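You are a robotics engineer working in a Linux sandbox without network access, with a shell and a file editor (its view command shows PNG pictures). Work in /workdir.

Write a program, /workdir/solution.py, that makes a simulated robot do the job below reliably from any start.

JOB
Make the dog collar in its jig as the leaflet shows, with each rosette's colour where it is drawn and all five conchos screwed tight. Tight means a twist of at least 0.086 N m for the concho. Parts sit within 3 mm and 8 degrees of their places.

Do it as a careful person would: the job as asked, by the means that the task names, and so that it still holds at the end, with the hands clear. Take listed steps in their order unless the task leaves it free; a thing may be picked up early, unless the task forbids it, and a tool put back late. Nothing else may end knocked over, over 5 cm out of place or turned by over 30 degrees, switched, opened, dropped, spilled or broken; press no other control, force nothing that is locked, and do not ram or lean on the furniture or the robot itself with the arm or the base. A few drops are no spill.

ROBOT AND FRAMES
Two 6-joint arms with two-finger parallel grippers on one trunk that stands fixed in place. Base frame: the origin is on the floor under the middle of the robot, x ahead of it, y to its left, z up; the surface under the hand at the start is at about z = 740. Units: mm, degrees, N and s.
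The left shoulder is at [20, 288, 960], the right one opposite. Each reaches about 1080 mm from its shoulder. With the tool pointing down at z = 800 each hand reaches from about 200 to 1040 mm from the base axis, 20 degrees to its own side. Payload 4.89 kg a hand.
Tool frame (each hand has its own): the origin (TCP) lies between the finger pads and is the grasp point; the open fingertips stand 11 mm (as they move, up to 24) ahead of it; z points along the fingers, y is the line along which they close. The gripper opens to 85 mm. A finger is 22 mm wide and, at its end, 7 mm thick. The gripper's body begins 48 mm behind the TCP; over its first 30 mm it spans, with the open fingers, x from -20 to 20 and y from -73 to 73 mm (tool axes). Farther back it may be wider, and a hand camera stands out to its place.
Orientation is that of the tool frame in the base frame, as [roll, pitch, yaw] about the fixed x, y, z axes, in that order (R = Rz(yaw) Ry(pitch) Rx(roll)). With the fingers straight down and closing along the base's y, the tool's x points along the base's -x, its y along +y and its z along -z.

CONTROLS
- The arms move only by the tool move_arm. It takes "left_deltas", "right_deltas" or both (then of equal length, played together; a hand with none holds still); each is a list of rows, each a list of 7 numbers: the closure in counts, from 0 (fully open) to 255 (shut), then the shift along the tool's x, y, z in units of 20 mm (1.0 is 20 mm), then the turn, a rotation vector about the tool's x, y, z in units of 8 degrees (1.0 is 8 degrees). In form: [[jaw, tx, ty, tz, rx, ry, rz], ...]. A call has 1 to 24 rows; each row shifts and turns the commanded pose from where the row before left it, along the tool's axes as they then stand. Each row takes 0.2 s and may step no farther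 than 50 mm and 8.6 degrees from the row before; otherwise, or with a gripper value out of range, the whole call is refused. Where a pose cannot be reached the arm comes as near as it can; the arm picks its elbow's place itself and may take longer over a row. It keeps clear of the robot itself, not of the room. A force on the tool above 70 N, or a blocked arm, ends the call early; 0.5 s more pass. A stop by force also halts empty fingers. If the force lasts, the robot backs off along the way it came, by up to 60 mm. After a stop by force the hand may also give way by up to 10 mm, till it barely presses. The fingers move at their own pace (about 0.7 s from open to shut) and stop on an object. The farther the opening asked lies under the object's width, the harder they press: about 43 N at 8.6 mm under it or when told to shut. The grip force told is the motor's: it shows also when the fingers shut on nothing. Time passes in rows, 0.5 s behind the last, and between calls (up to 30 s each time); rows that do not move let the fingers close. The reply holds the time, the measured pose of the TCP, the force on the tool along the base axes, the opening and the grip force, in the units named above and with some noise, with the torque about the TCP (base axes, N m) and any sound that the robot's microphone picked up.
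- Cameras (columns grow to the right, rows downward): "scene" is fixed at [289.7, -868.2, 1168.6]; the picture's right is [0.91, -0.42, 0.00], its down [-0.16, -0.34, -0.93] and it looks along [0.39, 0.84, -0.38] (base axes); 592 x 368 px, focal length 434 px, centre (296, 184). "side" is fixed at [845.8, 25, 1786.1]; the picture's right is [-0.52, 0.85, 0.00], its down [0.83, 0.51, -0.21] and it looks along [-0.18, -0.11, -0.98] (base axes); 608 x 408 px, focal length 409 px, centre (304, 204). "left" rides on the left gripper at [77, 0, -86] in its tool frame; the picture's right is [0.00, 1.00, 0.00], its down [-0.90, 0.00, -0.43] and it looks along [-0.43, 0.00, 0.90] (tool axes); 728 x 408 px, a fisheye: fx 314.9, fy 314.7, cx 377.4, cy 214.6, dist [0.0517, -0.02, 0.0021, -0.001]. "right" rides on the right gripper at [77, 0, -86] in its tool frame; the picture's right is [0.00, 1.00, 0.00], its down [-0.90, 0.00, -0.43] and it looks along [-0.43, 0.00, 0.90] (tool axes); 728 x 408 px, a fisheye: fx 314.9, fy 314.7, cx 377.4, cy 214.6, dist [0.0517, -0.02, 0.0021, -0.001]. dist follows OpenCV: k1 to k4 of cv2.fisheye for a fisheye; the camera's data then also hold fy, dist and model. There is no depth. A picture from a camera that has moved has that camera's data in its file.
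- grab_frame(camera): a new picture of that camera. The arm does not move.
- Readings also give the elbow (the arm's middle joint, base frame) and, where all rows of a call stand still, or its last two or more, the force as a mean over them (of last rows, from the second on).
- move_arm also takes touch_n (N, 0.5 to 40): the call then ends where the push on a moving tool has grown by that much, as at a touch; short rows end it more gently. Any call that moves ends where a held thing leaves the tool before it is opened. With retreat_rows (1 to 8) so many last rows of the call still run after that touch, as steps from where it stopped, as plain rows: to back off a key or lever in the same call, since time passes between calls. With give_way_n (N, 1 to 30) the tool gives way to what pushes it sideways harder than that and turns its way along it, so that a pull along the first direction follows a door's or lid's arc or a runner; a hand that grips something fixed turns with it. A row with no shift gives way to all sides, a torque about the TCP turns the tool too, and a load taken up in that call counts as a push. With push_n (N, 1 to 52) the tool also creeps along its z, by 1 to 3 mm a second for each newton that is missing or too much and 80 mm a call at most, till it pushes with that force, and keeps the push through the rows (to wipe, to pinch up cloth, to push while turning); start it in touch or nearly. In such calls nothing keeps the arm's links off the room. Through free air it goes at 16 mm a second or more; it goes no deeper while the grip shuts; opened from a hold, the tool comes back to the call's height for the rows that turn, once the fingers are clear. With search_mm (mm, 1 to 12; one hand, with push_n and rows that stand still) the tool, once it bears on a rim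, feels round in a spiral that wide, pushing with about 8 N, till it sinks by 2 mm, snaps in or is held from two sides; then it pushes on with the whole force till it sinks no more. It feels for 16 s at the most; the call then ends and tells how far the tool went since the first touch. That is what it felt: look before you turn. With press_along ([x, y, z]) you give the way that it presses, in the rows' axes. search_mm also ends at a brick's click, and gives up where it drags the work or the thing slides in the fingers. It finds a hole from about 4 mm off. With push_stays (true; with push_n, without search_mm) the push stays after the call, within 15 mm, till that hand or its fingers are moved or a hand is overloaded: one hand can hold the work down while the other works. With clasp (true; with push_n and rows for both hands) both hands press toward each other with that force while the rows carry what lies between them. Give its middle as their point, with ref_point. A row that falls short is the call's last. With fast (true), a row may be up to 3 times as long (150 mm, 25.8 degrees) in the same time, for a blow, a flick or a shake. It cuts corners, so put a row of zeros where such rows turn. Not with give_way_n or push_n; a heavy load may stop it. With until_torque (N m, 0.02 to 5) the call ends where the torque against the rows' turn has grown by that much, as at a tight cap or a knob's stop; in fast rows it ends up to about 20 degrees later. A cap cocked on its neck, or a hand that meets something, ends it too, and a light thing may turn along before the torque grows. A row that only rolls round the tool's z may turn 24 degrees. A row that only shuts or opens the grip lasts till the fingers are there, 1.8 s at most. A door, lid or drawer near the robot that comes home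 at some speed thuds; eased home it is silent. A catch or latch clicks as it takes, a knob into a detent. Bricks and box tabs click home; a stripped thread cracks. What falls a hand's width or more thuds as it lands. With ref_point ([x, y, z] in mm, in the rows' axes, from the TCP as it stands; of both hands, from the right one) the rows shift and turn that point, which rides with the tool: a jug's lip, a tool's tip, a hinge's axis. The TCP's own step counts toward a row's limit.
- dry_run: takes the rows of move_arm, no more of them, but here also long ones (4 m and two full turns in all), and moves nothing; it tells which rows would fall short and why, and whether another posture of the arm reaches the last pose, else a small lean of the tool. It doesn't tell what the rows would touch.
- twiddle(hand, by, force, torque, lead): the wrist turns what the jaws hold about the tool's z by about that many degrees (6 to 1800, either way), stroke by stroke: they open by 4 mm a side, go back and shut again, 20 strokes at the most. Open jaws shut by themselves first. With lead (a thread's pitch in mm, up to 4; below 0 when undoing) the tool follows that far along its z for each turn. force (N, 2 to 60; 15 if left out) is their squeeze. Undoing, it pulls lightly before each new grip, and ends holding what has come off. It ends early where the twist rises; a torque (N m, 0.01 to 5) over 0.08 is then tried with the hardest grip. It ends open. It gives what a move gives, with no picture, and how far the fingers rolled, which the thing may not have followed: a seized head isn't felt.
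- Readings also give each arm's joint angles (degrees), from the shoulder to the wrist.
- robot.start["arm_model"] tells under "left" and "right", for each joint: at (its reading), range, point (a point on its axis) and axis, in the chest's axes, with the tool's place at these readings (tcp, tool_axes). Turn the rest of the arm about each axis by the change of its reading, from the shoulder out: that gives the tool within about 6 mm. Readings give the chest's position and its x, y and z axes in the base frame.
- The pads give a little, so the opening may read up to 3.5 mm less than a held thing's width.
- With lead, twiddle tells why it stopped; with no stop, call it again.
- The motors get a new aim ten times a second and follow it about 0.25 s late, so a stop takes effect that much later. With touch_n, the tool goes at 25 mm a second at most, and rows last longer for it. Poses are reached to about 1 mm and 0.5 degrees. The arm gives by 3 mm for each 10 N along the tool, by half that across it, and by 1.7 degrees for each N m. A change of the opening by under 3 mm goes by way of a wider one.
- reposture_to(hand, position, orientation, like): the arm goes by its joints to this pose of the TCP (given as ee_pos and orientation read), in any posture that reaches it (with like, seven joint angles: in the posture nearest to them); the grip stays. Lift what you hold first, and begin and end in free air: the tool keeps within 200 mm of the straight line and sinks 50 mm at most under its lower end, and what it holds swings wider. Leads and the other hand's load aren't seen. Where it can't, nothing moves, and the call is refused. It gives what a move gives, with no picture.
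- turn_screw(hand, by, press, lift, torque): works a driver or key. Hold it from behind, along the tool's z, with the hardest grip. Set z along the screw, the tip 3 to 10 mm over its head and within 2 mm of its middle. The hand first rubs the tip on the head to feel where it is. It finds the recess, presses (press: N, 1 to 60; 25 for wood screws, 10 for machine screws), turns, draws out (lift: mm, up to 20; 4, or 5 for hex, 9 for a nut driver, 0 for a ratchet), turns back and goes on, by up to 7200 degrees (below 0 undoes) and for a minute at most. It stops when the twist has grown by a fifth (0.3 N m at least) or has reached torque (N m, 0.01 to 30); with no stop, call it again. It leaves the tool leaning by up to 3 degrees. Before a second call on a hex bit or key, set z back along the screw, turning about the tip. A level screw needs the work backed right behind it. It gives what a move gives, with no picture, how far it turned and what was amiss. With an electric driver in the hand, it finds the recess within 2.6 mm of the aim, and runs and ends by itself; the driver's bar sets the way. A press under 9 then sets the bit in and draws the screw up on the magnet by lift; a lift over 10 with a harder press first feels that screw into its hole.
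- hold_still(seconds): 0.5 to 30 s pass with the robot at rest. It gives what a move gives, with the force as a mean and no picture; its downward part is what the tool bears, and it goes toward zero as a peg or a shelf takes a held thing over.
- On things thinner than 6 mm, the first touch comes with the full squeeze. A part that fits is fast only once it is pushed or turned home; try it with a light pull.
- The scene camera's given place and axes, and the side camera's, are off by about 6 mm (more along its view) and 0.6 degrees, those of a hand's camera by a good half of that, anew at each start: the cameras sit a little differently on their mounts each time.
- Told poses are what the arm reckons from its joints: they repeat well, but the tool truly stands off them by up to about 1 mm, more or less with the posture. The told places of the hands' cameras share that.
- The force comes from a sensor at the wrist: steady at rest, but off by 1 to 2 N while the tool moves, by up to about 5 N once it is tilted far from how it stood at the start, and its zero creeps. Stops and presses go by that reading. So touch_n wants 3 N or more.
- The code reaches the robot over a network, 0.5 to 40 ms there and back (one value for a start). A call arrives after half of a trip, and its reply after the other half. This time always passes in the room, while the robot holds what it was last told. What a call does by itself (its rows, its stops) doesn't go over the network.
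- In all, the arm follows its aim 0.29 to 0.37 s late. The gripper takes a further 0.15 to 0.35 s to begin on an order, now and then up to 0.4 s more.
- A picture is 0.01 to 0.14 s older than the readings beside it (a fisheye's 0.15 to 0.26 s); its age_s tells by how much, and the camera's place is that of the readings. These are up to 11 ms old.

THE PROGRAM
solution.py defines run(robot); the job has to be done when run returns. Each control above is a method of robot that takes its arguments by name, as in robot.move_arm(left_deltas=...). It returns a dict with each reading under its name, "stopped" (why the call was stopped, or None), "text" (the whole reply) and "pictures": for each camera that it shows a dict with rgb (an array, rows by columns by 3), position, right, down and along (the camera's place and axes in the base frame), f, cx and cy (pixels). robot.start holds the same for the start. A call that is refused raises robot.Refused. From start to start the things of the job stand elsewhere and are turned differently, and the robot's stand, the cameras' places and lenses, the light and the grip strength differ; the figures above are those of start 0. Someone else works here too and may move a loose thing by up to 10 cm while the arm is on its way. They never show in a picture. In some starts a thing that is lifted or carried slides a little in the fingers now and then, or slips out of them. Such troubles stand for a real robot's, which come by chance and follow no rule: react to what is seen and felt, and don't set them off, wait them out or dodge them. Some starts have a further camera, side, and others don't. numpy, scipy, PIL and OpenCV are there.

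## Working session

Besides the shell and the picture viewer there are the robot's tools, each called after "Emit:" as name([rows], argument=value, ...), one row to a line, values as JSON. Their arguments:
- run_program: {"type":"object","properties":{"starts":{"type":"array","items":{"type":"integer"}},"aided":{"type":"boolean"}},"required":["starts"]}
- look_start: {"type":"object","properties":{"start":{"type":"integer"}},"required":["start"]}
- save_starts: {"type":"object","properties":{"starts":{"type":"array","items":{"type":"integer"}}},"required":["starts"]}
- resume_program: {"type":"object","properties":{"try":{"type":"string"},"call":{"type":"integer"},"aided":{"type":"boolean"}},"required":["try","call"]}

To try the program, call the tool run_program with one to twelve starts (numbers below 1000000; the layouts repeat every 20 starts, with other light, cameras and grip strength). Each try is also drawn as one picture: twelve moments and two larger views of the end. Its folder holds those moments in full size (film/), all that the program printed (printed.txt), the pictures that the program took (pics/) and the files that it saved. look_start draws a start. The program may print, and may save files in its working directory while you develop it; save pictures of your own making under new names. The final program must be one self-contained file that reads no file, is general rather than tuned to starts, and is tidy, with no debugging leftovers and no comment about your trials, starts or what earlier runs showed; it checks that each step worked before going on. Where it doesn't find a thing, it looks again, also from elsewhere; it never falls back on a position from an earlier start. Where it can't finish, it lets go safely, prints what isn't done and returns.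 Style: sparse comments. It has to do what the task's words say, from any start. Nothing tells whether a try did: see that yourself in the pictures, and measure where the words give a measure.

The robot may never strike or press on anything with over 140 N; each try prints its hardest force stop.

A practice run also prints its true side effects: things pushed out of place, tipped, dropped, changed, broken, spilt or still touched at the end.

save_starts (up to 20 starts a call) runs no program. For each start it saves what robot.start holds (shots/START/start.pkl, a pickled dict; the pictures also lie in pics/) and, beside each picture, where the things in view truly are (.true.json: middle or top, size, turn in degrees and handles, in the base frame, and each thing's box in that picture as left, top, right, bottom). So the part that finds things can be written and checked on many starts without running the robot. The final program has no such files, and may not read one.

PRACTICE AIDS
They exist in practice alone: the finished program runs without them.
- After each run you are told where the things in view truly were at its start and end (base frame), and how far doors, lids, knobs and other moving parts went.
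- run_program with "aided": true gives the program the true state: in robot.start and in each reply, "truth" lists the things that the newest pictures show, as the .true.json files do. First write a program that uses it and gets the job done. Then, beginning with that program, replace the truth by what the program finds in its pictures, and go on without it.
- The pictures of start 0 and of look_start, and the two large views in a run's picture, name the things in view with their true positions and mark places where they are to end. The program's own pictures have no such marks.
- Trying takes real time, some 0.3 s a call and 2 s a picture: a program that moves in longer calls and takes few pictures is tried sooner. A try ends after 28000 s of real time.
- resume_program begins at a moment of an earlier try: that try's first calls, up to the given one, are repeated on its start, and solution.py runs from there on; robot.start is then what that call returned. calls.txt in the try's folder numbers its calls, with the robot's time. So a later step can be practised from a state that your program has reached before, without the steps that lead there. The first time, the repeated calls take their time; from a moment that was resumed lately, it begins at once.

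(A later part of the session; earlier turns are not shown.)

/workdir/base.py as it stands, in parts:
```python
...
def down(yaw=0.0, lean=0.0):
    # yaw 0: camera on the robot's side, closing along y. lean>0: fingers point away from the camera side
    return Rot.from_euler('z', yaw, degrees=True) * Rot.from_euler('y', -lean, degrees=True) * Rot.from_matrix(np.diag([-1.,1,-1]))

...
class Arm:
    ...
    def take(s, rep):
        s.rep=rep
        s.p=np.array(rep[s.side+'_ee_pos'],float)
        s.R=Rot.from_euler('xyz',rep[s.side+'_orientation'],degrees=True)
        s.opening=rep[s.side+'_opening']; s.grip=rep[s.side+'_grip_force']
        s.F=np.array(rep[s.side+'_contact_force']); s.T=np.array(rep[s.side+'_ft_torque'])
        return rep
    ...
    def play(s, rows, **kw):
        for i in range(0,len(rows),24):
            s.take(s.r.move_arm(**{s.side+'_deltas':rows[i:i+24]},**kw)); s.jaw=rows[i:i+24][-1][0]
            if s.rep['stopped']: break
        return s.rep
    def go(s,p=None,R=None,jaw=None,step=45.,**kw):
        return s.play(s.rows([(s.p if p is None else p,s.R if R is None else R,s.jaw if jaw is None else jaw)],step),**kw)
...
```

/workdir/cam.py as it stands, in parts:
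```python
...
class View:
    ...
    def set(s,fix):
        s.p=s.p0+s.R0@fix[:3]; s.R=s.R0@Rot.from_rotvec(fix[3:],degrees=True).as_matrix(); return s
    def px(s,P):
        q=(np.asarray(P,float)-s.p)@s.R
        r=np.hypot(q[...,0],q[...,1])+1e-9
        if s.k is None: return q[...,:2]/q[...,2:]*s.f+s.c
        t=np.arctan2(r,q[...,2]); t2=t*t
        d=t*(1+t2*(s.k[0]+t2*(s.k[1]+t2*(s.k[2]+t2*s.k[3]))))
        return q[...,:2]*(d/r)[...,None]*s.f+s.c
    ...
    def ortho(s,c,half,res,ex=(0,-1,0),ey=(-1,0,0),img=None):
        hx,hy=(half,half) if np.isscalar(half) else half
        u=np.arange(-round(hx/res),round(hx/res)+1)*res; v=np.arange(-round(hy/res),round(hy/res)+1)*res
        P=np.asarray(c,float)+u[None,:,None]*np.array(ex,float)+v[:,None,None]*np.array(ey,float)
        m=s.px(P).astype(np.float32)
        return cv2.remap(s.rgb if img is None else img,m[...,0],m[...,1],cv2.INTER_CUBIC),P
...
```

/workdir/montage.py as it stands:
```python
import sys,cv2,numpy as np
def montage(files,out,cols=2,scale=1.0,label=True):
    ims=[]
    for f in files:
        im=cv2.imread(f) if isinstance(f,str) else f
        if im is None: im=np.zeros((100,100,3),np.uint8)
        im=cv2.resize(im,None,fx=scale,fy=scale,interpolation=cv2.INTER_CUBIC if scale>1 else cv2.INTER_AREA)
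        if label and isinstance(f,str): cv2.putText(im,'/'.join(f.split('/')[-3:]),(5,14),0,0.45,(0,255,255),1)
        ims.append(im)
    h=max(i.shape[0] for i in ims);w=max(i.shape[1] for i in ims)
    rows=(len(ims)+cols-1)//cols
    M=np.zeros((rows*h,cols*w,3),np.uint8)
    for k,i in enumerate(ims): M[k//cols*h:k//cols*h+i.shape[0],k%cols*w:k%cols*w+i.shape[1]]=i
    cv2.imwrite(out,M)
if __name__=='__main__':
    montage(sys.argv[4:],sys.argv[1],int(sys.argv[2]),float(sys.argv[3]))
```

View /workdir/v/a.png

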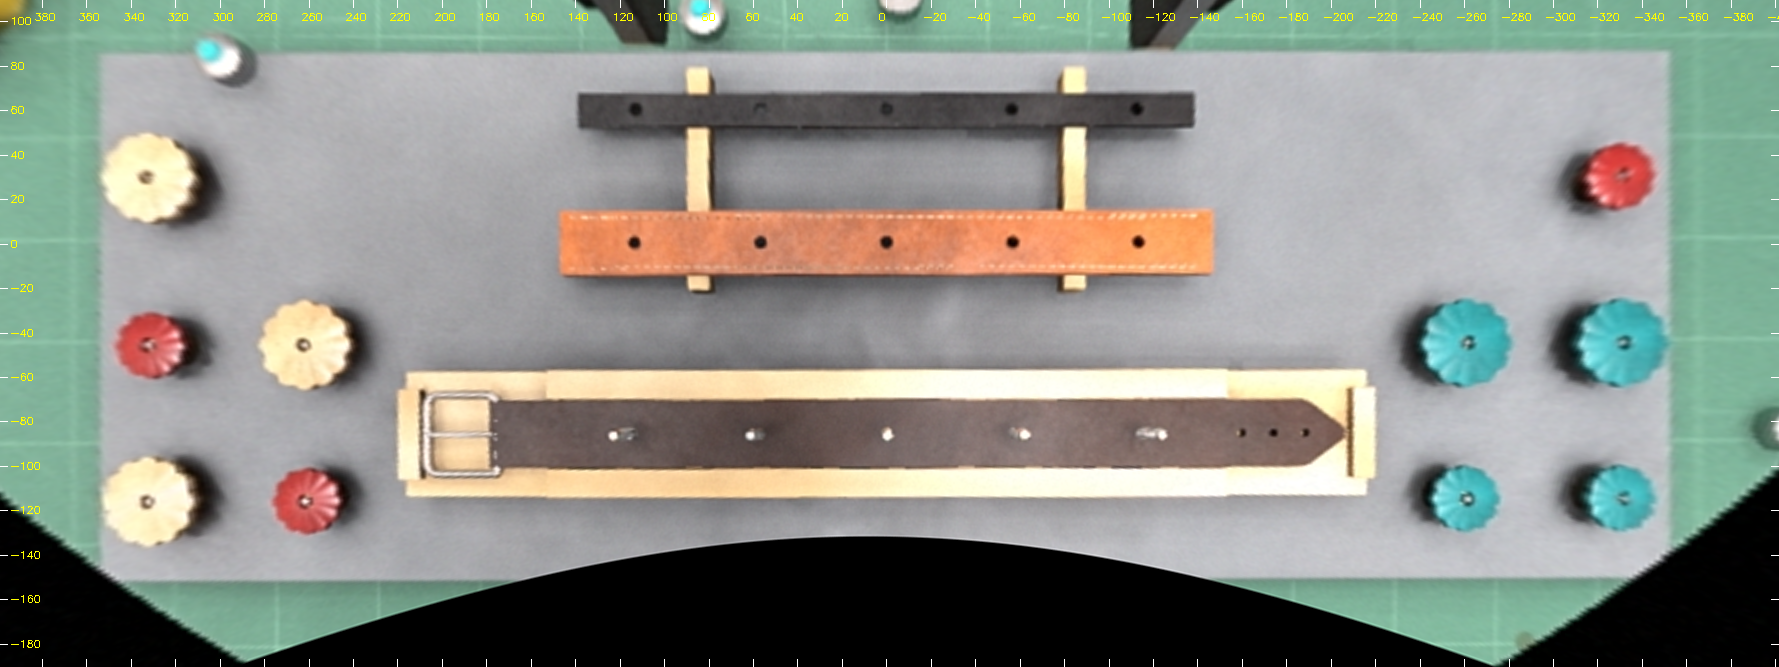

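View /workdir/v/b.png

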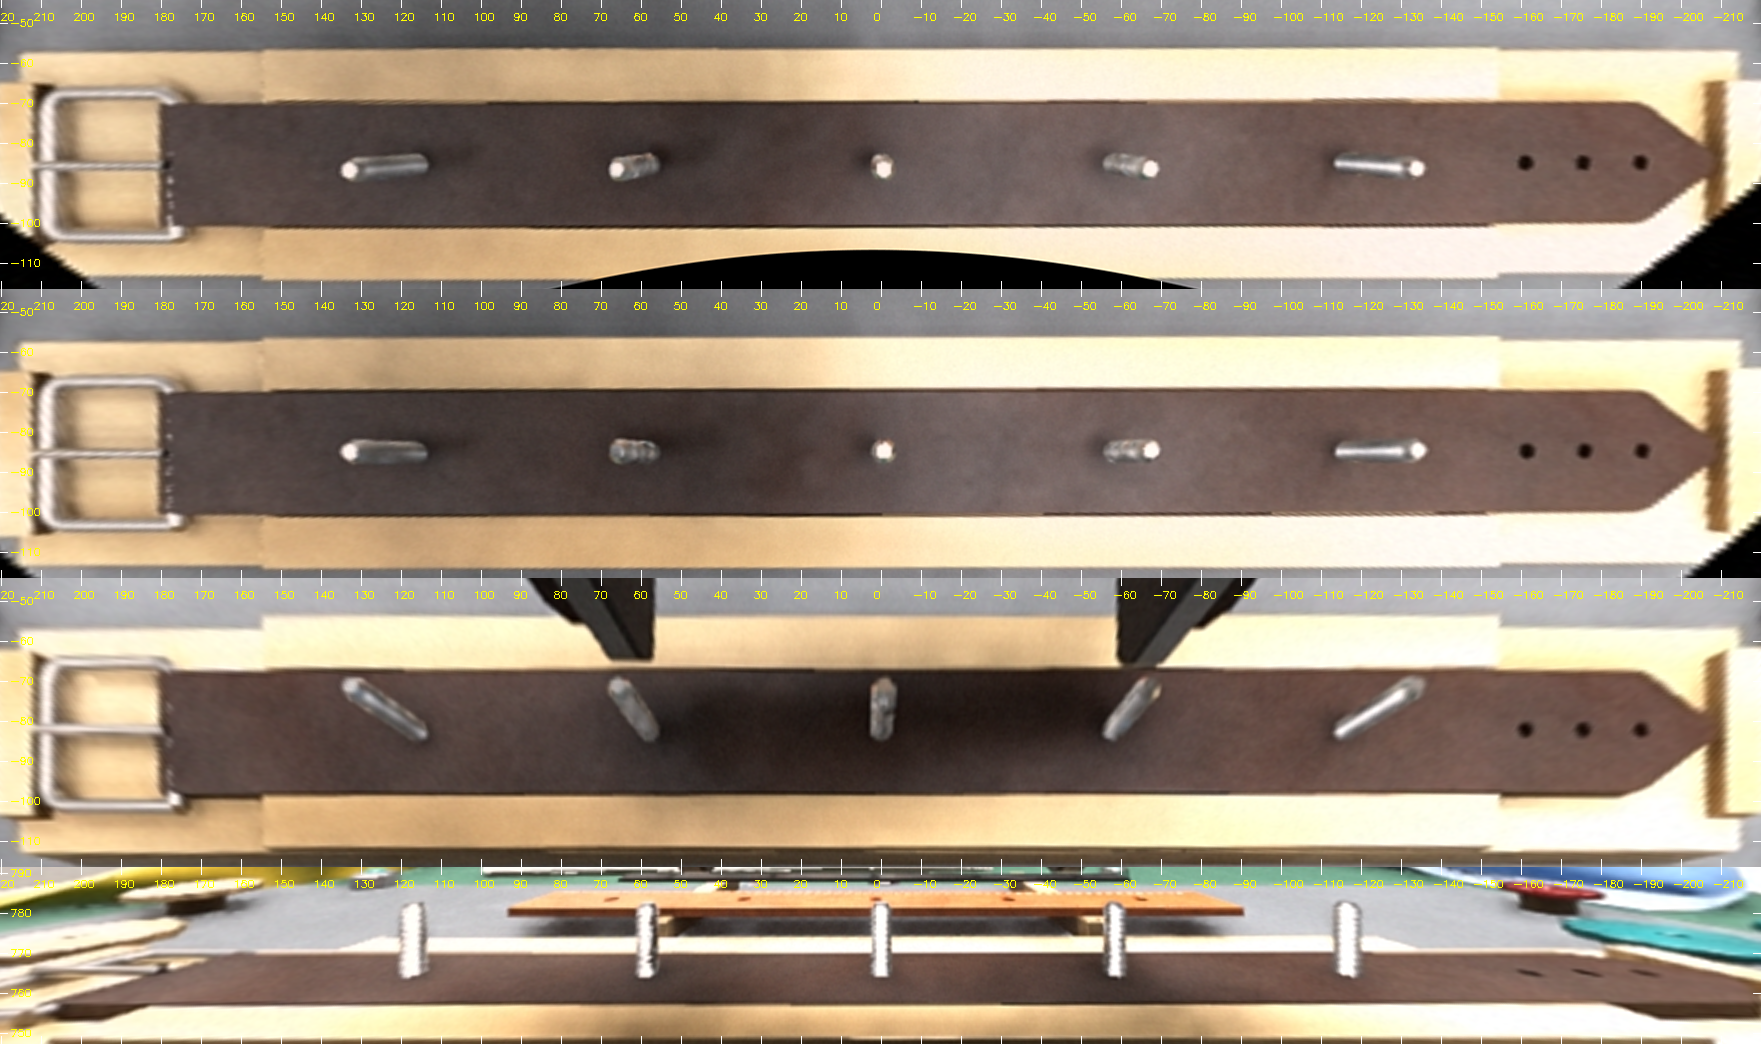

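```bash
cd /workdir; cat > body.py <<'E'
def run(robot):
    a=Arm(robot,'left')
    a.go([640,0,850],down())
    def st(tag):
        print(tag,a.p,a.rep['left_orientation'],a.rep['left_joint angles'],a.rep['clock'])
    for k in range(8):
        a.take(robot.hold_still(seconds=1.0)); st('hold')
    for k in range(4):
        a.play([[0,0,0,0,0,0,0]]); st('zero')
    for k in range(15):
        a.play([[0,0.01,0,0,0,0,0]]); st('x-0.2')
    for k in range(15):
        a.play([[0,0,0.01,0,0,0,0]]); st('y+0.2')
    for k in range(10):
        a.play([[0,0,0,0,0,0,0.1/8]]); st('rz+0.1')
    for k in range(6):
        a.play([[0,0,0,0.5/20,0,0,0]]*10); st('z-5 slow')
    for k in range(6):
        a.play([[0,0,0,-5/20,0,0,0]]); st('z+5')
    for k in range(6):
        rows=[];prev=np.zeros(3)
        for i in range(12):
            amp=2*(1-i/11)
            q=amp*np.array([np.cos(i*2.2+k),np.sin(i*2.2+k),np.cos(i*np.pi)])
            rows.append([0,*((q-prev)/20),0,0,0]);prev=q
        a.play(rows); st('dither')
    print(a.rep['text'])
    a.play([[0,0,0,0.5/20,0,0,0]]*10,touch_n=5); st('touch'); print(a.rep['text'])
    for k in range(3):
        a.play([[0,0,0,0,0,0,0]]*3); st('zero')
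E
cat base.py body.py > solution.py
```

```text
(no output)
```

Emit:
run_program(starts=[0])

```text
start 0: the program ran to its end; ended at 102 s after 75 calls; force stops 0; side effects: none; picture: runs/004_start0/film.png
truly, at the start (base frame, mm): face strap middle [720.0, -45.0, 764.0], turned -90.0 degrees; inlay strip middle [780.0, -45.0, 763.0], turned -90.0 degrees; large rosette middle [750.0, 285.0, 763.0], turned -90.0 degrees; large rosette middle [675.0, -305.0, 763.0], turned -90.0 degrees; large rosette middle [605.0, 285.0, 763.0], turned -90.0 degrees; large rosette middle [675.0, -375.0, 763.0], turned -90.0 degrees; large rosette middle [675.0, 215.0, 763.0], turned -90.0 degrees; small rosette middle [605.0, -305.0, 762.0], turned -90.0 degrees; small rosette middle [605.0, 215.0, 762.0], turned -90.0 degrees; small rosette middle [750.0, -375.0, 762.0], turned -90.0 degrees; small rosette middle [675.0, 285.0, 762.0], turned -90.0 degrees; small rosette middle [605.0, -375.0, 762.0], turned -90.0 degrees; concho middle [837.0, 43.0, 745.0], turned 65.0 degrees; concho middle [845.0, -52.0, 745.0], turned -22.0 degrees; concho middle [808.0, 260.0, 757.0], turned 165.0 degrees; concho middle [902.0, -242.0, 745.0], turned 18.0 degrees
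truly, at the end (base frame, mm): face strap middle [720.0, -45.0, 764.0], turned -90.0 degrees; inlay strip middle [780.0, -45.0, 763.0], turned -90.0 degrees; large rosette middle [750.0, 285.0, 763.0], turned -90.0 degrees; large rosette middle [675.0, -305.0, 763.0], turned -90.0 degrees; large rosette middle [605.0, 285.0, 763.0], turned -90.0 degrees; large rosette middle [675.0, -375.0, 763.0], turned -90.0 degrees; large rosette middle [675.0, 215.0, 763.0], turned -90.0 degrees; small rosette middle [605.0, -305.0, 762.0], turned -90.0 degrees; small rosette middle [605.0, 215.0, 762.0], turned -90.0 degrees; small rosette middle [750.0, -375.0, 762.0], turned -90.0 degrees; small rosette middle [675.0, 285.0, 762.0], turned -90.0 degrees; small rosette middle [605.0, -375.0, 762.0], turned -90.0 degrees; concho middle [837.0, 43.0, 745.0], turned 65.0 degrees; concho middle [845.0, -52.0, 745.0], turned -22.0 degrees; concho middle [808.0, 260.0, 757.0], turned 165.0 degrees; concho middle [902.0, -242.0, 745.0], turned 18.0 degrees
 179.1] [25.0, 38.3, 0.0, 82.7, 121.0, 90.0, 24.1] 76.2
dither [637.4   2.5 849.4] [180.0, 0.0, 179.1] [25.0, 38.3, 0.0, 82.6, 121.0, 90.0, 24.1] 79.3
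dither [636.9   2.6 849.3] [180.0, 0.0, 179.1] [25.0, 38.3, 0.0, 82.7, 121.0, 90.0, 24.1] 82.4
dither [637.6   2.8 849.9] [180.0, 0.0, 179.1] [25.0, 38.3, 0.0, 82.6, 120.9, 90.0, 24.1] 85.5
dither [637.8   3.1 849.4] [180.0, 0.0, 179.1] [25.0, 38.4, 0.0, 82.6, 121.0, 90.0, 24.1] 88.6
dither [638.1   2.8 849.7] [180.0, 0.0, 179.1] [25.0, 38.4, 0.0, 82.5, 120.9, 90.0, 24.1] 91.7
dither [638.    2.8 849.5] [180.0, 0.0, 179.1] [25.0, 38.4, 0.0, 82.6, 120.9, 90.0, 24.1] 94.9
clock: 94.9
left_ee_pos: [638.0, 2.8, 849.5]
left_orientation: [180.0, 0.0, 179.1]
left_contact_force: [0.1, -0.5, -0.1]
left_ft_torque: [0.07, 0.0, 0.04]
left_opening: 85.1
left_grip_force: 0.0
left_joint angles: [25.0, 38.4, 0.0, 82.6, 120.9, 90.0, 24.1]
left_elbow: [295.9, 302.0, 1293.1]
right_ee_pos: [599.2, -365.8, 1057.6]
right_orientation: [180.0, 0.0, 180.0]
right_contact_force: [-0.2, -0.3, -0.3]
right_ft_torque: [0.05, -0.04, 0.0]
right_opening: 85.1
right_grip_force: 0.0
right_joint angles: [-8.6, 5.7, 0.0, 96.6, 102.2, 90.0, -8.6]
right_elbow: [103.0, -419.2, 1382.9]
left joints allow a turn about the tool's z of: [200.0, -150.0]
chest position: [0.1, -0.1, 960.1]
chest axes: [[1.0, 0.0, 0.0], [0.0, 1.0, 0.0], [0.0, 0.0, 1.0]]
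touch [637.6   2.9 844.8] [180.0, 0.0, 179.1] [25.0, 38.7, 0.0, 82.9, 121.6, 90.0, 24.1] 97.6
clock: 97.6
left_ee_pos: [637.6, 2.9, 844.8]
left_orientation: [180.0, 0.0, 179.1]
left_contact_force: [-0.3, -0.3, 0.2]
left_ft_torque: [0.03, -0.08, 0.01]
left_opening: 85.1
left_grip_force: 0.1
left_joint angles: [25.0, 38.7, 0.0, 82.9, 121.6, 90.0, 24.1]
left_elbow: [298.0, 301.0, 1291.9]
right_ee_pos: [599.2, -365.8, 1057.6]
right_orientation: [180.0, 0.0, 180.0]
right_contact_force: [-0.3, -0.7, -0.5]
right_ft_torque: [0.1, -0.04, 0.0]
right_opening: 85.1
right_grip_force: 0.0
right_joint angles: [-8.6, 5.7, 0.0, 96.6, 102.2, 90.0, -8.6]
right_elbow: [103.0, -419.2, 1382.9]
left joints allow a turn about the tool's z of: [200.0, -150.0]
chest position: [0.1, -0.1, 960.1]
chest axes: [[1.0, 0.0, 0.0], [0.0, 1.0, 0.0], [0.0, 0.0, 1.0]]
zero [637.6   3.  844.8] [180.0, 0.0, 179.1] [25.0, 38.7, 0.0, 82.9, 121.6, 90.0, 24.1] 98.9
zero [637.6   3.  844.8] [180.0, 0.0, 179.1] [25.0, 38.7, 0.0, 82.9, 121.6, 90.0, 24.1] 100.2
zero [637.6   3.  844.8] [180.0, 0.0, 179.1] [25.0, 38.7, 0.0, 82.9, 121.6, 90.0, 24.1] 101.5
```

```bash
cd /workdir; cat runs/004*/printed.txt | grep -v -E '^(right|chest|left_(el|joi))'
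```

```text
hold [ 6.400e+02 -1.000e-01  8.497e+02] [-180.0, 0.0, -179.9] [25.1, 38.8, 0.0, 81.9, 120.7, 90.0, 25.2] 3.7
hold [ 6.399e+02 -1.000e-01  8.496e+02] [-180.0, 0.0, -179.9] [25.1, 38.8, 0.0, 81.9, 120.6, 90.0, 25.2] 5.2
hold [ 6.399e+02 -1.000e-01  8.496e+02] [-180.0, 0.0, -179.9] [25.1, 38.8, 0.0, 81.9, 120.6, 90.0, 25.2] 6.7
hold [ 6.399e+02 -1.000e-01  8.496e+02] [-180.0, 0.0, -179.9] [25.1, 38.8, 0.0, 81.9, 120.6, 90.0, 25.2] 8.2
hold [ 6.399e+02 -1.000e-01  8.496e+02] [-180.0, 0.0, -179.9] [25.1, 38.8, 0.0, 81.9, 120.6, 90.0, 25.2] 9.8
hold [ 6.399e+02 -1.000e-01  8.496e+02] [-180.0, 0.0, -179.9] [25.1, 38.8, 0.0, 81.9, 120.6, 90.0, 25.2] 11.3
hold [ 6.399e+02 -1.000e-01  8.496e+02] [-180.0, 0.0, -179.9] [25.1, 38.8, 0.0, 81.9, 120.6, 90.0, 25.2] 12.8
hold [ 6.399e+02 -1.000e-01  8.496e+02] [-180.0, 0.0, -179.9] [25.1, 38.8, 0.0, 81.9, 120.6, 90.0, 25.2] 14.3
zero [ 6.399e+02 -1.000e-01  8.496e+02] [-180.0, 0.0, -179.9] [25.1, 38.8, 0.0, 81.9, 120.6, 90.0, 25.2] 15.2
zero [ 6.399e+02 -1.000e-01  8.496e+02] [-180.0, 0.0, -179.9] [25.1, 38.8, 0.0, 81.9, 120.6, 90.0, 25.2] 16.1
zero [ 6.399e+02 -1.000e-01  8.496e+02] [-180.0, 0.0, -179.9] [25.1, 38.8, 0.0, 81.9, 120.6, 90.0, 25.2] 17.1
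zero [ 6.399e+02 -1.000e-01  8.496e+02] [-180.0, 0.0, -179.9] [25.1, 38.8, 0.0, 81.9, 120.6, 90.0, 25.2] 18.0
x-0.2 [ 6.399e+02 -1.000e-01  8.496e+02] [-180.0, 0.0, -179.9] [25.1, 38.8, 0.0, 81.9, 120.6, 90.0, 25.2] 18.9
x-0.2 [ 6.399e+02 -1.000e-01  8.496e+02] [-180.0, 0.0, -179.9] [25.1, 38.8, 0.0, 81.9, 120.6, 90.0, 25.2] 19.8
x-0.2 [ 6.399e+02 -1.000e-01  8.496e+02] [-180.0, 0.0, -179.9] [25.1, 38.8, 0.0, 81.9, 120.6, 90.0, 25.2] 20.7
x-0.2 [ 6.397e+02 -7.000e-01  8.497e+02] [-180.0, 0.0, -179.9] [25.2, 38.8, 0.0, 81.8, 120.6, 90.0, 25.2] 21.6
x-0.2 [ 6.398e+02 -7.000e-01  8.495e+02] [-180.0, 0.0, -179.9] [25.2, 38.8, 0.0, 81.8, 120.6, 90.0, 25.3] 22.5
x-0.2 [ 6.387e+02 -5.000e-01  8.495e+02] [-180.0, 0.0, -179.9] [25.2, 38.7, 0.0, 82.1, 120.7, 90.0, 25.3] 23.4
x-0.2 [ 6.388e+02 -5.000e-01  8.496e+02] [-180.0, 0.0, -179.9] [25.2, 38.7, 0.0, 82.0, 120.7, 90.0, 25.3] 24.3
x-0.2 [ 6.388e+02 -5.000e-01  8.495e+02] [-180.0, 0.0, -179.9] [25.2, 38.7, 0.0, 82.0, 120.7, 90.0, 25.3] 25.3
x-0.2 [ 6.388e+02 -5.000e-01  8.495e+02] [-180.0, 0.0, -179.9] [25.2, 38.7, 0.0, 82.0, 120.7, 90.0, 25.3] 26.2
x-0.2 [ 6.388e+02 -5.000e-01  8.495e+02] [-180.0, 0.0, -179.9] [25.2, 38.7, 0.0, 82.0, 120.7, 90.0, 25.3] 27.1
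x-0.2 [ 6.388e+02 -5.000e-01  8.495e+02] [-180.0, 0.0, -179.9] [25.2, 38.7, 0.0, 82.0, 120.7, 90.0, 25.3] 28.0
x-0.2 [637.7  -0.  849.7] [-180.0, 0.0, -179.9] [25.2, 38.5, 0.0, 82.3, 120.8, 90.0, 25.3] 28.9
x-0.2 [637.7  -0.  849.7] [-180.0, 0.0, -179.9] [25.2, 38.5, 0.0, 82.3, 120.8, 90.0, 25.3] 29.8
x-0.2 [637.7  -0.  849.7] [-180.0, 0.0, -179.9] [25.2, 38.5, 0.0, 82.3, 120.8, 90.0, 25.3] 30.7
x-0.2 [637.7  -0.  849.7] [-180.0, 0.0, -179.9] [25.2, 38.5, 0.0, 82.3, 120.8, 90.0, 25.3] 31.6
y+0.2 [637.7  -0.  849.7] [-180.0, 0.0, -179.9] [25.2, 38.5, 0.0, 82.3, 120.8, 90.0, 25.3] 32.5
y+0.2 [637.7  -0.  849.7] [-180.0, 0.0, -179.9] [25.2, 38.5, 0.0, 82.3, 120.8, 90.0, 25.3] 33.5
y+0.2 [6.377e+02 1.000e-01 8.497e+02] [-180.0, 0.0, -179.9] [25.2, 38.5, 0.0, 82.3, 120.8, 90.0, 25.3] 34.4
y+0.2 [6.367e+02 4.000e-01 8.499e+02] [-180.0, 0.0, -179.9] [25.2, 38.4, 0.0, 82.5, 120.9, 90.0, 25.3] 35.3
y+0.2 [6.368e+02 4.000e-01 8.500e+02] [-180.0, 0.0, -179.9] [25.2, 38.4, 0.0, 82.5, 120.9, 90.0, 25.3] 36.2
y+0.2 [6.368e+02 4.000e-01 8.499e+02] [-180.0, 0.0, -179.9] [25.2, 38.4, 0.0, 82.5, 120.9, 90.0, 25.3] 37.1
y+0.2 [637.3   1.4 849.7] [-180.0, 0.0, -179.9] [25.1, 38.4, 0.0, 82.5, 120.9, 90.0, 25.2] 38.0
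y+0.2 [637.3   1.3 849.7] [-180.0, 0.0, -179.9] [25.1, 38.4, 0.0, 82.5, 120.9, 90.0, 25.2] 38.9
y+0.2 [637.3   1.4 849.7] [-180.0, 0.0, -179.9] [25.1, 38.4, 0.0, 82.5, 120.9, 90.0, 25.2] 39.9
y+0.2 [637.3   1.4 849.7] [-180.0, 0.0, -179.9] [25.1, 38.4, 0.0, 82.5, 120.9, 90.0, 25.2] 40.8
y+0.2 [637.3   1.4 849.7] [-180.0, 0.0, -179.9] [25.1, 38.4, 0.0, 82.5, 120.9, 90.0, 25.2] 41.7
y+0.2 [637.5   2.2 849.5] [-180.0, 0.0, -179.9] [25.0, 38.4, 0.0, 82.6, 120.9, 90.0, 25.1] 42.6
y+0.2 [637.5   2.2 849.5] [-180.0, 0.0, -179.9] [25.0, 38.4, 0.0, 82.6, 120.9, 90.0, 25.1] 43.5
y+0.2 [637.5   2.2 849.5] [-180.0, 0.0, -179.9] [25.0, 38.4, 0.0, 82.6, 120.9, 90.0, 25.1] 44.4
y+0.2 [637.5   2.2 849.5] [-180.0, 0.0, -179.9] [25.0, 38.4, 0.0, 82.6, 120.9, 90.0, 25.1] 45.3
rz+0.1 [637.5   2.2 849.5] [-180.0, 0.0, -179.9] [25.0, 38.4, 0.0, 82.6, 120.9, 90.0, 25.1] 46.2
rz+0.1 [637.5   2.2 849.5] [-180.0, 0.0, -179.9] [25.0, 38.4, 0.0, 82.6, 120.9, 90.0, 25.1] 47.1
rz+0.1 [637.    2.6 849.7] [180.0, 0.0, 179.6] [25.0, 38.3, 0.0, 82.7, 121.0, 90.0, 24.6] 48.1
rz+0.1 [637.    2.6 849.6] [180.0, 0.0, 179.6] [25.0, 38.3, 0.0, 82.7, 121.0, 90.0, 24.6] 49.0
rz+0.1 [637.    2.6 849.6] [180.0, 0.0, 179.6] [25.0, 38.3, 0.0, 82.7, 121.0, 90.0, 24.6] 49.9
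rz+0.1 [637.    2.6 849.6] [180.0, 0.0, 179.6] [25.0, 38.3, 0.0, 82.7, 121.0, 90.0, 24.6] 50.8
rz+0.1 [637.    2.6 849.6] [180.0, 0.0, 179.6] [25.0, 38.3, 0.0, 82.7, 121.0, 90.0, 24.6] 51.7
rz+0.1 [637.    2.6 849.6] [180.0, 0.0, 179.1] [25.0, 38.3, 0.0, 82.7, 121.0, 90.0, 24.1] 52.6
rz+0.1 [637.    2.6 849.6] [180.0, 0.0, 179.1] [25.0, 38.3, 0.0, 82.7, 121.0, 90.0, 24.1] 53.5
rz+0.1 [637.    2.6 849.6] [180.0, 0.0, 179.1] [25.0, 38.3, 0.0, 82.7, 121.0, 90.0, 24.1] 54.4
z-5 slow [637.3   2.4 845. ] [180.0, 0.0, 179.1] [25.0, 38.6, 0.0, 82.9, 121.5, 90.0, 24.1] 57.1
z-5 slow [637.3   2.5 840.1] [180.0, 0.0, 179.1] [25.0, 39.0, 0.0, 83.0, 122.1, 90.0, 24.1] 59.9
z-5 slow [637.3   2.4 834.6] [180.0, 0.0, 179.1] [25.0, 39.4, 0.0, 83.3, 122.7, 90.0, 24.1] 62.6
z-5 slow [637.3   2.2 829.6] [180.0, 0.0, 179.1] [25.0, 39.8, 0.0, 83.5, 123.2, 90.0, 24.1] 65.3
z-5 slow [637.3   2.3 824.5] [180.0, 0.0, 179.1] [25.0, 40.2, 0.0, 83.7, 123.8, 90.0, 24.1] 68.0
z-5 slow [637.    2.4 819.4] [180.0, 0.0, 179.1] [25.0, 40.5, 0.0, 83.9, 124.4, 90.0, 24.1] 70.7
z+5 [637.4   2.4 824.6] [180.0, 0.0, 179.1] [25.0, 40.1, 0.0, 83.7, 123.9, 90.0, 24.1] 71.6
z+5 [637.1   2.4 829.7] [180.0, 0.0, 179.1] [25.0, 39.8, 0.0, 83.5, 123.3, 90.0, 24.1] 72.5
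z+5 [636.9   2.4 835.1] [180.0, 0.0, 179.1] [25.0, 39.4, 0.0, 83.3, 122.7, 90.0, 24.1] 73.5
z+5 [637.1   2.4 839.8] [180.0, 0.0, 179.1] [25.0, 39.0, 0.0, 83.1, 122.2, 90.0, 24.1] 74.4
z+5 [637.2   2.7 844.8] [180.0, 0.0, 179.1] [25.0, 38.7, 0.0, 82.9, 121.6, 90.0, 24.1] 75.3
z+5 [637.    2.3 849.1] [180.0, 0.0, 179.1] [25.0, 38.3, 0.0, 82.7, 121.0, 90.0, 24.1] 76.2
dither [637.4   2.5 849.4] [180.0, 0.0, 179.1] [25.0, 38.3, 0.0, 82.6, 121.0, 90.0, 24.1] 79.3
dither [636.9   2.6 849.3] [180.0, 0.0, 179.1] [25.0, 38.3, 0.0, 82.7, 121.0, 90.0, 24.1] 82.4
dither [637.6   2.8 849.9] [180.0, 0.0, 179.1] [25.0, 38.3, 0.0, 82.6, 120.9, 90.0, 24.1] 85.5
dither [637.8   3.1 849.4] [180.0, 0.0, 179.1] [25.0, 38.4, 0.0, 82.6, 121.0, 90.0, 24.1] 88.6
dither [638.1   2.8 849.7] [180.0, 0.0, 179.1] [25.0, 38.4, 0.0, 82.5, 120.9, 90.0, 24.1] 91.7
dither [638.    2.8 849.5] [180.0, 0.0, 179.1] [25.0, 38.4, 0.0, 82.6, 120.9, 90.0, 24.1] 94.9
clock: 94.9
left_ee_pos: [638.0, 2.8, 849.5]
left_orientation: [180.0, 0.0, 179.1]
left_contact_force: [0.1, -0.5, -0.1]
left_ft_torque: [0.07, 0.0, 0.04]
left_opening: 85.1
left_grip_force: 0.0
left joints allow a turn about the tool's z of: [200.0, -150.0]
touch [637.6   2.9 844.8] [180.0, 0.0, 179.1] [25.0, 38.7, 0.0, 82.9, 121.6, 90.0, 24.1] 97.6
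clock: 97.6
left_ee_pos: [637.6, 2.9, 844.8]
left_orientation: [180.0, 0.0, 179.1]
left_contact_force: [-0.3, -0.3, 0.2]
left_ft_torque: [0.03, -0.08, 0.01]
left_opening: 85.1
left_grip_force: 0.1
left joints allow a turn about the tool's z of: [200.0, -150.0]
zero [637.6   3.  844.8] [180.0, 0.0, 179.1] [25.0, 38.7, 0.0, 82.9, 121.6, 90.0, 24.1] 98.9
zero [637.6   3.  844.8] [180.0, 0.0, 179.1] [25.0, 38.7, 0.0, 82.9, 121.6, 90.0, 24.1] 100.2
zero [637.6   3.  844.8] [180.0, 0.0, 179.1] [25.0, 38.7, 0.0, 82.9, 121.6, 90.0, 24.1] 101.5
```

```bash
cd /workdir; cat > base.py <<'E'
import math, pickle, os
import numpy as np, cv2
from scipy.optimize import least_squares
from scipy.spatial.transform import Rotation as Rot
np.set_printoptions(precision=2,suppress=True,linewidth=200)
UP=np.array([0,0,1.])
FLIP=Rot.from_matrix(np.diag([-1.,1,-1]))
def down(yaw=0.0, lean=0.0):
    return Rot.from_euler('z', yaw, degrees=True) * Rot.from_euler('y', -lean, degrees=True) * FLIP
def yaw_of(R):
    y=R.apply([0,1,0]); return math.degrees(math.atan2(-y[0],y[1]))
def counts(mm):
    return float(np.clip(255*(1-mm/85.0),0,255))
def tip(w):
    return 24+57.15*(math.sqrt(1-(w/114.3-0.1028)**2)-0.9947)

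class Arm:
    def __init__(s, robot, side):
        s.r=robot; s.side=side; s.jaw=0; s.take(robot.start); s.sync(); s.fix=np.zeros(6)
        if s.opening<84: s.jaw=255 if s.grip>3 else counts(s.opening)
    def sync(s):
        s.cp,s.cR,s.n=s.p.copy(),s.R,1
    def take(s, rep):
        s.rep=rep
        s.p=np.array(rep[s.side+'_ee_pos'],float)
        s.R=Rot.from_euler('xyz',rep[s.side+'_orientation'],degrees=True)
        s.opening=rep[s.side+'_opening']; s.grip=rep[s.side+'_grip_force']
        s.F=np.array(rep[s.side+'_contact_force']); s.T=np.array(rep[s.side+'_ft_torque'])
        return rep
    def path(s, way, step=45., turn=8.,jaw=None,**kw):
        p,R=s.cp,s.cR; rows=[]
        if jaw is not None: s.jaw=jaw
        for q,Q in way:
            q=np.array(q,float)
            rv=(R.inv()*Q).as_rotvec(degrees=True)
            n=max(1,math.ceil(np.linalg.norm(q-p)/step-1e-6),math.ceil(np.linalg.norm(rv)/turn-1e-6))
            for k in range(n):
                Rk=R*Rot.from_rotvec(rv*k/n,degrees=True)
                rows.append([float(v) for v in [s.jaw,*(Rk.inv().apply((q-p)/n)/20),*(rv/n/8)]])
            p,R=q,Q
        for i in range(0,len(rows),24):
            s.take(s.r.move_arm(**{s.side+'_deltas':rows[i:i+24]},**kw))
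            if s.rep['stopped']: s.sync(); return False
        far=np.linalg.norm(p-s.cp)
        s.cp,s.cR=p,R
        if np.linalg.norm(s.p-p)>3 or 'push_n' in kw: s.sync()
        elif far>20:
            s.n=min(s.n+1,4)
            s.cp=s.cp+(s.p-s.cp)/s.n; s.cR=s.cR*Rot.from_rotvec((s.cR.inv()*s.R).as_rotvec()/s.n)
        return True
    def go(s,p=None,R=None,**kw):
        p=s.cp if p is None else np.array(p,float); R=s.cR if R is None else R
        a,b=yaw_of(s.cR),yaw_of(R)
        if abs(a-b)>150: return s.path([((p+s.cp)/2,down((a+b)/2)),(p,R)],**kw)
        return s.path([(p,R)],**kw)
    def wait(s,t=0.5): s.take(s.r.hold_still(seconds=t))
    def err(s,p,R):
        return s.p-p,(s.R*R.inv()).as_rotvec(degrees=True)
    def settle(s,p,R,tol=0.25,rtol=0.15,tries=6):
        p=np.array(p,float)
        for k in range(tries):
            off=np.array([3,3,4.])*[(-1)**k,(-1)**(k//2),1]
            s.path([(p+off,R*Rot.from_rotvec([1,1,1.5],degrees=True)),(p,R)])
            s.wait()
            e,r=s.err(p,R)
            print('   settle',e,r)
            if np.hypot(*e[:2])<tol and abs(r[2])<rtol: return True
            s.n=min(s.n+1,3)
            s.cp=s.cp+e/s.n; s.cR=Rot.from_rotvec(r/s.n,degrees=True)*s.cR
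        return False
    def look(s,wait=True):
        if wait: s.wait()
        rep=s.take(s.r.grab_frame(camera=s.side))
        v=View(rep['pictures'][s.side],s.fix); v.tp,v.tR=s.p,s.R
        return v
    def show(s,tag=''):
        print(tag,s.side,s.p,np.round(s.R.as_euler('xyz',degrees=True),1),'open',s.opening,'grip',s.grip,'F',s.F,'T',s.T,s.rep['stopped'],'t',s.rep['clock'],extra(s.rep))
def extra(rep):
    return [l for l in rep['text'].split('\n') if not l.startswith(('left','right','chest','clock'))]
def hole(v,P,half=9):
    im,G=v.ortho(P,half,0.2)
    r=cv2.GaussianBlur(im[...,0].astype(np.float32),(0,0),1.5)
    k=np.zeros((61,61),np.float32); yy,xx=np.mgrid[-30:31,-30:31]; d=np.hypot(xx,yy)*.2
    k[d<2.5]=-1/(d<2.5).sum(); ring=(d>3.8)&(d<6); k[ring]=1/ring.sum()
    sc=cv2.filter2D(r,-1,k,borderType=cv2.BORDER_REPLICATE)
    i=np.unravel_index(sc.argmax(),sc.shape); P=G[i]
    for it in range(3):
        im,G=v.ortho(P,6,0.2); r=im[...,0].astype(float)
        out=r[ring]; lo=np.median(r[d<1.5]); hi=np.median(out)
        if hi-lo<50 or np.percentile(out,2)<lo+.55*(hi-lo): return None
        w=np.clip(((hi+lo)/2-r)/(hi-lo)*3+.5,0,1)*(d<4.5)
        P=(G*w[...,None]).sum((0,1))/w.sum()
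    return P,2*np.sqrt(w.sum()*.04/np.pi)
def calib(a,C):
    V=[]
    for (dx,dy,dz,yaw,lean) in [(0,0,120,0,0),(0,0,45,90,0),(0,0,45,0,25),(0,0,45,-90,0),(30,0,45,0,-20),(-80,0,45,0,0)]:
        a.go(C+[dx,dy,dz],down(yaw,lean)); V.append(a.look())
    H=np.array([C+[0,y,1.5] for y in(-112,-56,0,56,112)]); fix=np.zeros(6)
    for it in range(2):
        obs=[]
        for i,v in enumerate(V):
            v.set(fix)
            for j in range(5):
                uv=v.px(H[j])
                if not(30<uv[0]<700 and 10<uv[1]<395): continue
                h=hole(v,H[j])
                if h is not None and 4.5<h[1]<7.5: obs.append((i,j,v.px(h[0])))
        def res(x):
            for v in V: v.set(x[:6])
            Hh=x[6:].reshape(5,3)
            return np.concatenate([V[i].px(Hh[j])-uv for i,j,uv in obs])
        sol=least_squares(res,np.r_[fix,H.ravel()],loss='soft_l1',f_scale=0.5)
        fix=sol.x[:6];H=sol.x[6:].reshape(5,3)
    print('calib',a.side,len(obs),fix,np.sqrt((res(sol.x)**2).mean()),H[2]-C)
    a.fix=fix
    return H
E
sed -n '/^class View/,/^def load/p' cam.py | head -n -1 >> base.py
cat > body.py <<'E'
def truth(a,name): return [(t['centre'],t['yaw'],t['tilt']) for t in a.rep.get('truth',[]) if t['name']==name]
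def run(robot):
    a=Arm(robot,'left'); b=Arm(robot,'right')
    C=np.array(truth(a,'face strap')[0][0])
    b.go([450,-500,1050],down())
    H=calib(a,C); O=H[2].copy()
    pickle.dump((a.fix,H),open('cal.pkl','wb'))
    for w in(22,40,60):
        a.go(O+[20,190,25],down(),jaw=counts(w)); a.wait()
        a.go(O+[20,190,0],step=1.0,touch_n=3); a.show(('touch',w,tip(w)))
    a.go(O+[20,190,50])
    a.go(O+[-85,0,50],jaw=255)
    a.go(O+[-85,28,35]);a.wait()
    a.go(O+[-85,28,15],step=1.0,touch_n=3); a.show('strap top')
    a.go(O+[-85,28,50]); a.go(O+[-85-22,28,50],down(90));a.go(O+[-85-22,28,35]);a.wait()
    a.go(O+[-85-22,28,15],step=1.0,touch_n=3); a.show('rail top')
    a.go(O+[-85-22,28,60]); a.go(O+[-85,0,48]);a.wait()
    a.go(O+[-85,0,30],step=1.0,touch_n=3); a.show('post top')
    a.go(O+[-85,0,60])
    R=down(-90)
    for name,P,w,th in(('face strap',O,28,3.5),('inlay strip',O+[60,0,-1.5],15,2)):
        a.go(P+[0,0,60],R,jaw=counts(w+12))
        g=P+[0,0,tip(w)-th-2.5]
        a.settle(g,R)
        a.look()
        a.go(jaw=255); a.show('grip'); a.look()
        rel=a.R.inv().apply(P-a.p); print('rel',rel)
        a.go(g+[0,0,30],step=15); a.look(); a.show('lifted'); print(truth(a,name))
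        tgt=O+[-85,0,0]; tgt[2]=g[2]+(O[2]+18.5-(P[2]-th))
        tgt[:2]-=R.apply(rel)[:2]
        a.go(tgt+[0,0,10]); a.settle(tgt,R); v=a.look(); print(truth(a,name))
        for k in range(4):
            ok=a.go(a.cp-[0,0,5],step=1,touch_n=4); a.show('down')
            if not ok: break
        a.look(); print(truth(a,name))
        a.go(jaw=counts(w+10)); a.go(a.cp+[0,0,30]); a.look(); print(truth(a,name))
E
cat base.py body.py > solution.py
```

```text
(no output)
```

Emit:
run_program(starts=[0], aided=true)

```text
start 0: the program crashed; ended at 5 s after 4 calls; force stops 0; side effects: none; picture: runs/005_start0/film.png
truly, at the start (base frame, mm): face strap middle [720.0, -45.0, 764.0], turned -90.0 degrees; inlay strip middle [780.0, -45.0, 763.0], turned -90.0 degrees; large rosette middle [750.0, 285.0, 763.0], turned -90.0 degrees; large rosette middle [675.0, -305.0, 763.0], turned -90.0 degrees; large rosette middle [605.0, 285.0, 763.0], turned -90.0 degrees; large rosette middle [675.0, -375.0, 763.0], turned -90.0 degrees; large rosette middle [675.0, 215.0, 763.0], turned -90.0 degrees; small rosette middle [605.0, -305.0, 762.0], turned -90.0 degrees; small rosette middle [605.0, 215.0, 762.0], turned -90.0 degrees; small rosette middle [750.0, -375.0, 762.0], turned -90.0 degrees; small rosette middle [675.0, 285.0, 762.0], turned -90.0 degrees; small rosette middle [605.0, -375.0, 762.0], turned -90.0 degrees; concho middle [837.0, 43.0, 745.0], turned 65.0 degrees; concho middle [845.0, -52.0, 745.0], turned -22.0 degrees; concho middle [808.0, 260.0, 757.0], turned 165.0 degrees; concho middle [902.0, -242.0, 745.0], turned 18.0 degrees
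truly, at the end (base frame, mm): face strap middle [720.0, -45.0, 764.0], turned -90.0 degrees; inlay strip middle [780.0, -45.0, 763.0], turned -90.0 degrees; large rosette middle [750.0, 285.0, 763.0], turned -90.0 degrees; large rosette middle [675.0, -305.0, 763.0], turned -90.0 degrees; large rosette middle [605.0, 285.0, 763.0], turned -90.0 degrees; large rosette middle [675.0, -375.0, 763.0], turned -90.0 degrees; large rosette middle [675.0, 215.0, 763.0], turned -90.0 degrees; small rosette middle [605.0, -305.0, 762.0], turned -90.0 degrees; small rosette middle [605.0, 215.0, 762.0], turned -90.0 degrees; small rosette middle [750.0, -375.0, 762.0], turned -90.0 degrees; small rosette middle [675.0, 285.0, 762.0], turned -90.0 degrees; small rosette middle [605.0, -375.0, 762.0], turned -90.0 degrees; concho middle [837.0, 43.0, 745.0], turned 65.0 degrees; concho middle [845.0, -52.0, 745.0], turned -22.0 degrees; concho middle [808.0, 260.0, 757.0], turned 165.0 degrees; concho middle [902.0, -242.0, 745.0], turned 18.0 degrees
Traceback (most recent call last):
  File "solution.py", line 153, in run
    H=calib(a,C); O=H[2].copy()
  File "solution.py", line 97, in calib
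    a.go(C+[dx,dy,dz],down(yaw,lean)); V.append(a.look())
                                                ~~~~~~^^
  File "solution.py", line 73, in look
    rep=s.take(s.r.grab_frame(camera=s.side))
  File "solution.py", line 25, in take
    s.p=np.array(rep[s.side+'_ee_pos'],float)
                 ~~~^^^^^^^^^^^^^^^^^^
KeyError: 'left_ee_pos'
```

```bash
cd /workdir; cat runs/005*/printed.txt;  python3 montage.py v/a.png 3 0.9 $(ls runs/005_start0/pics/*left.png | tail -n 12)
```

```text
Traceback (most recent call last):
  File "solution.py", line 153, in run
    H=calib(a,C); O=H[2].copy()
  File "solution.py", line 97, in calib
    a.go(C+[dx,dy,dz],down(yaw,lean)); V.append(a.look())
                                                ~~~~~~^^
  File "solution.py", line 73, in look
    rep=s.take(s.r.grab_frame(camera=s.side))
  File "solution.py", line 25, in take
    s.p=np.array(rep[s.side+'_ee_pos'],float)
                 ~~~^^^^^^^^^^^^^^^^^^
KeyError: 'left_ee_pos'
```

View /workdir/v/a.png

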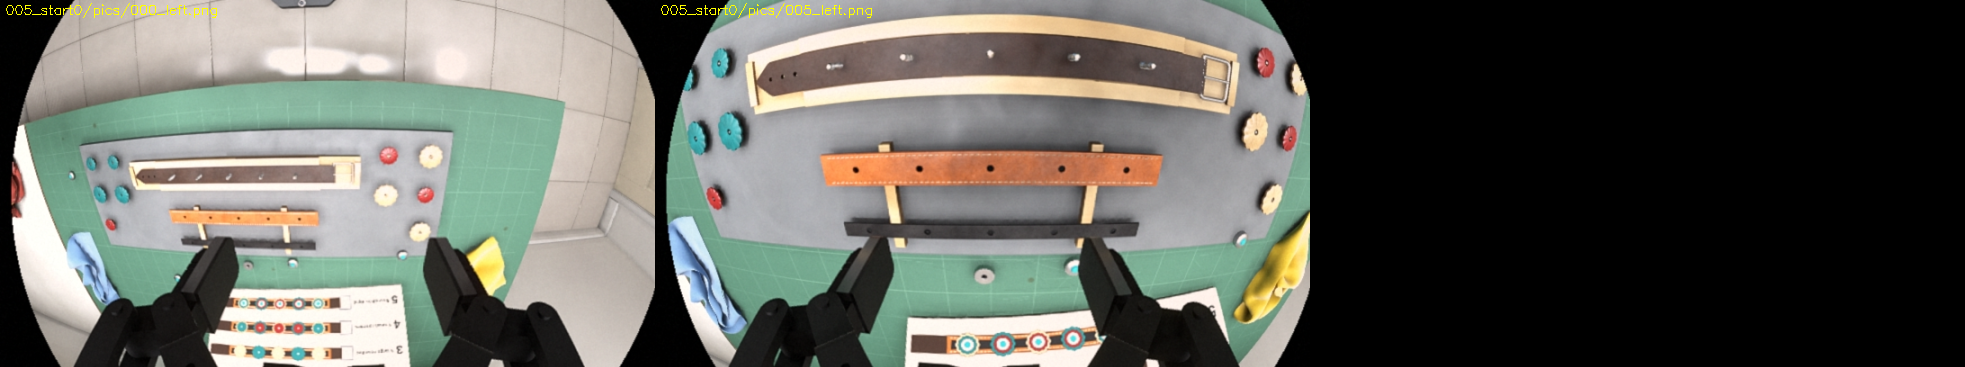

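```bash
cd /workdir; sed -i 's/rep=s.take(s.r.grab_frame(camera=s.side))/rep=s.r.grab_frame(camera=s.side); s.truth=rep.get("truth",[])/' base.py; sed -i "s/a.rep.get('truth',\[\])/getattr(a,'truth',None) or a.rep.get('truth',[])/" body.py; cat base.py body.py > solution.py
```

```text
(no output)
```

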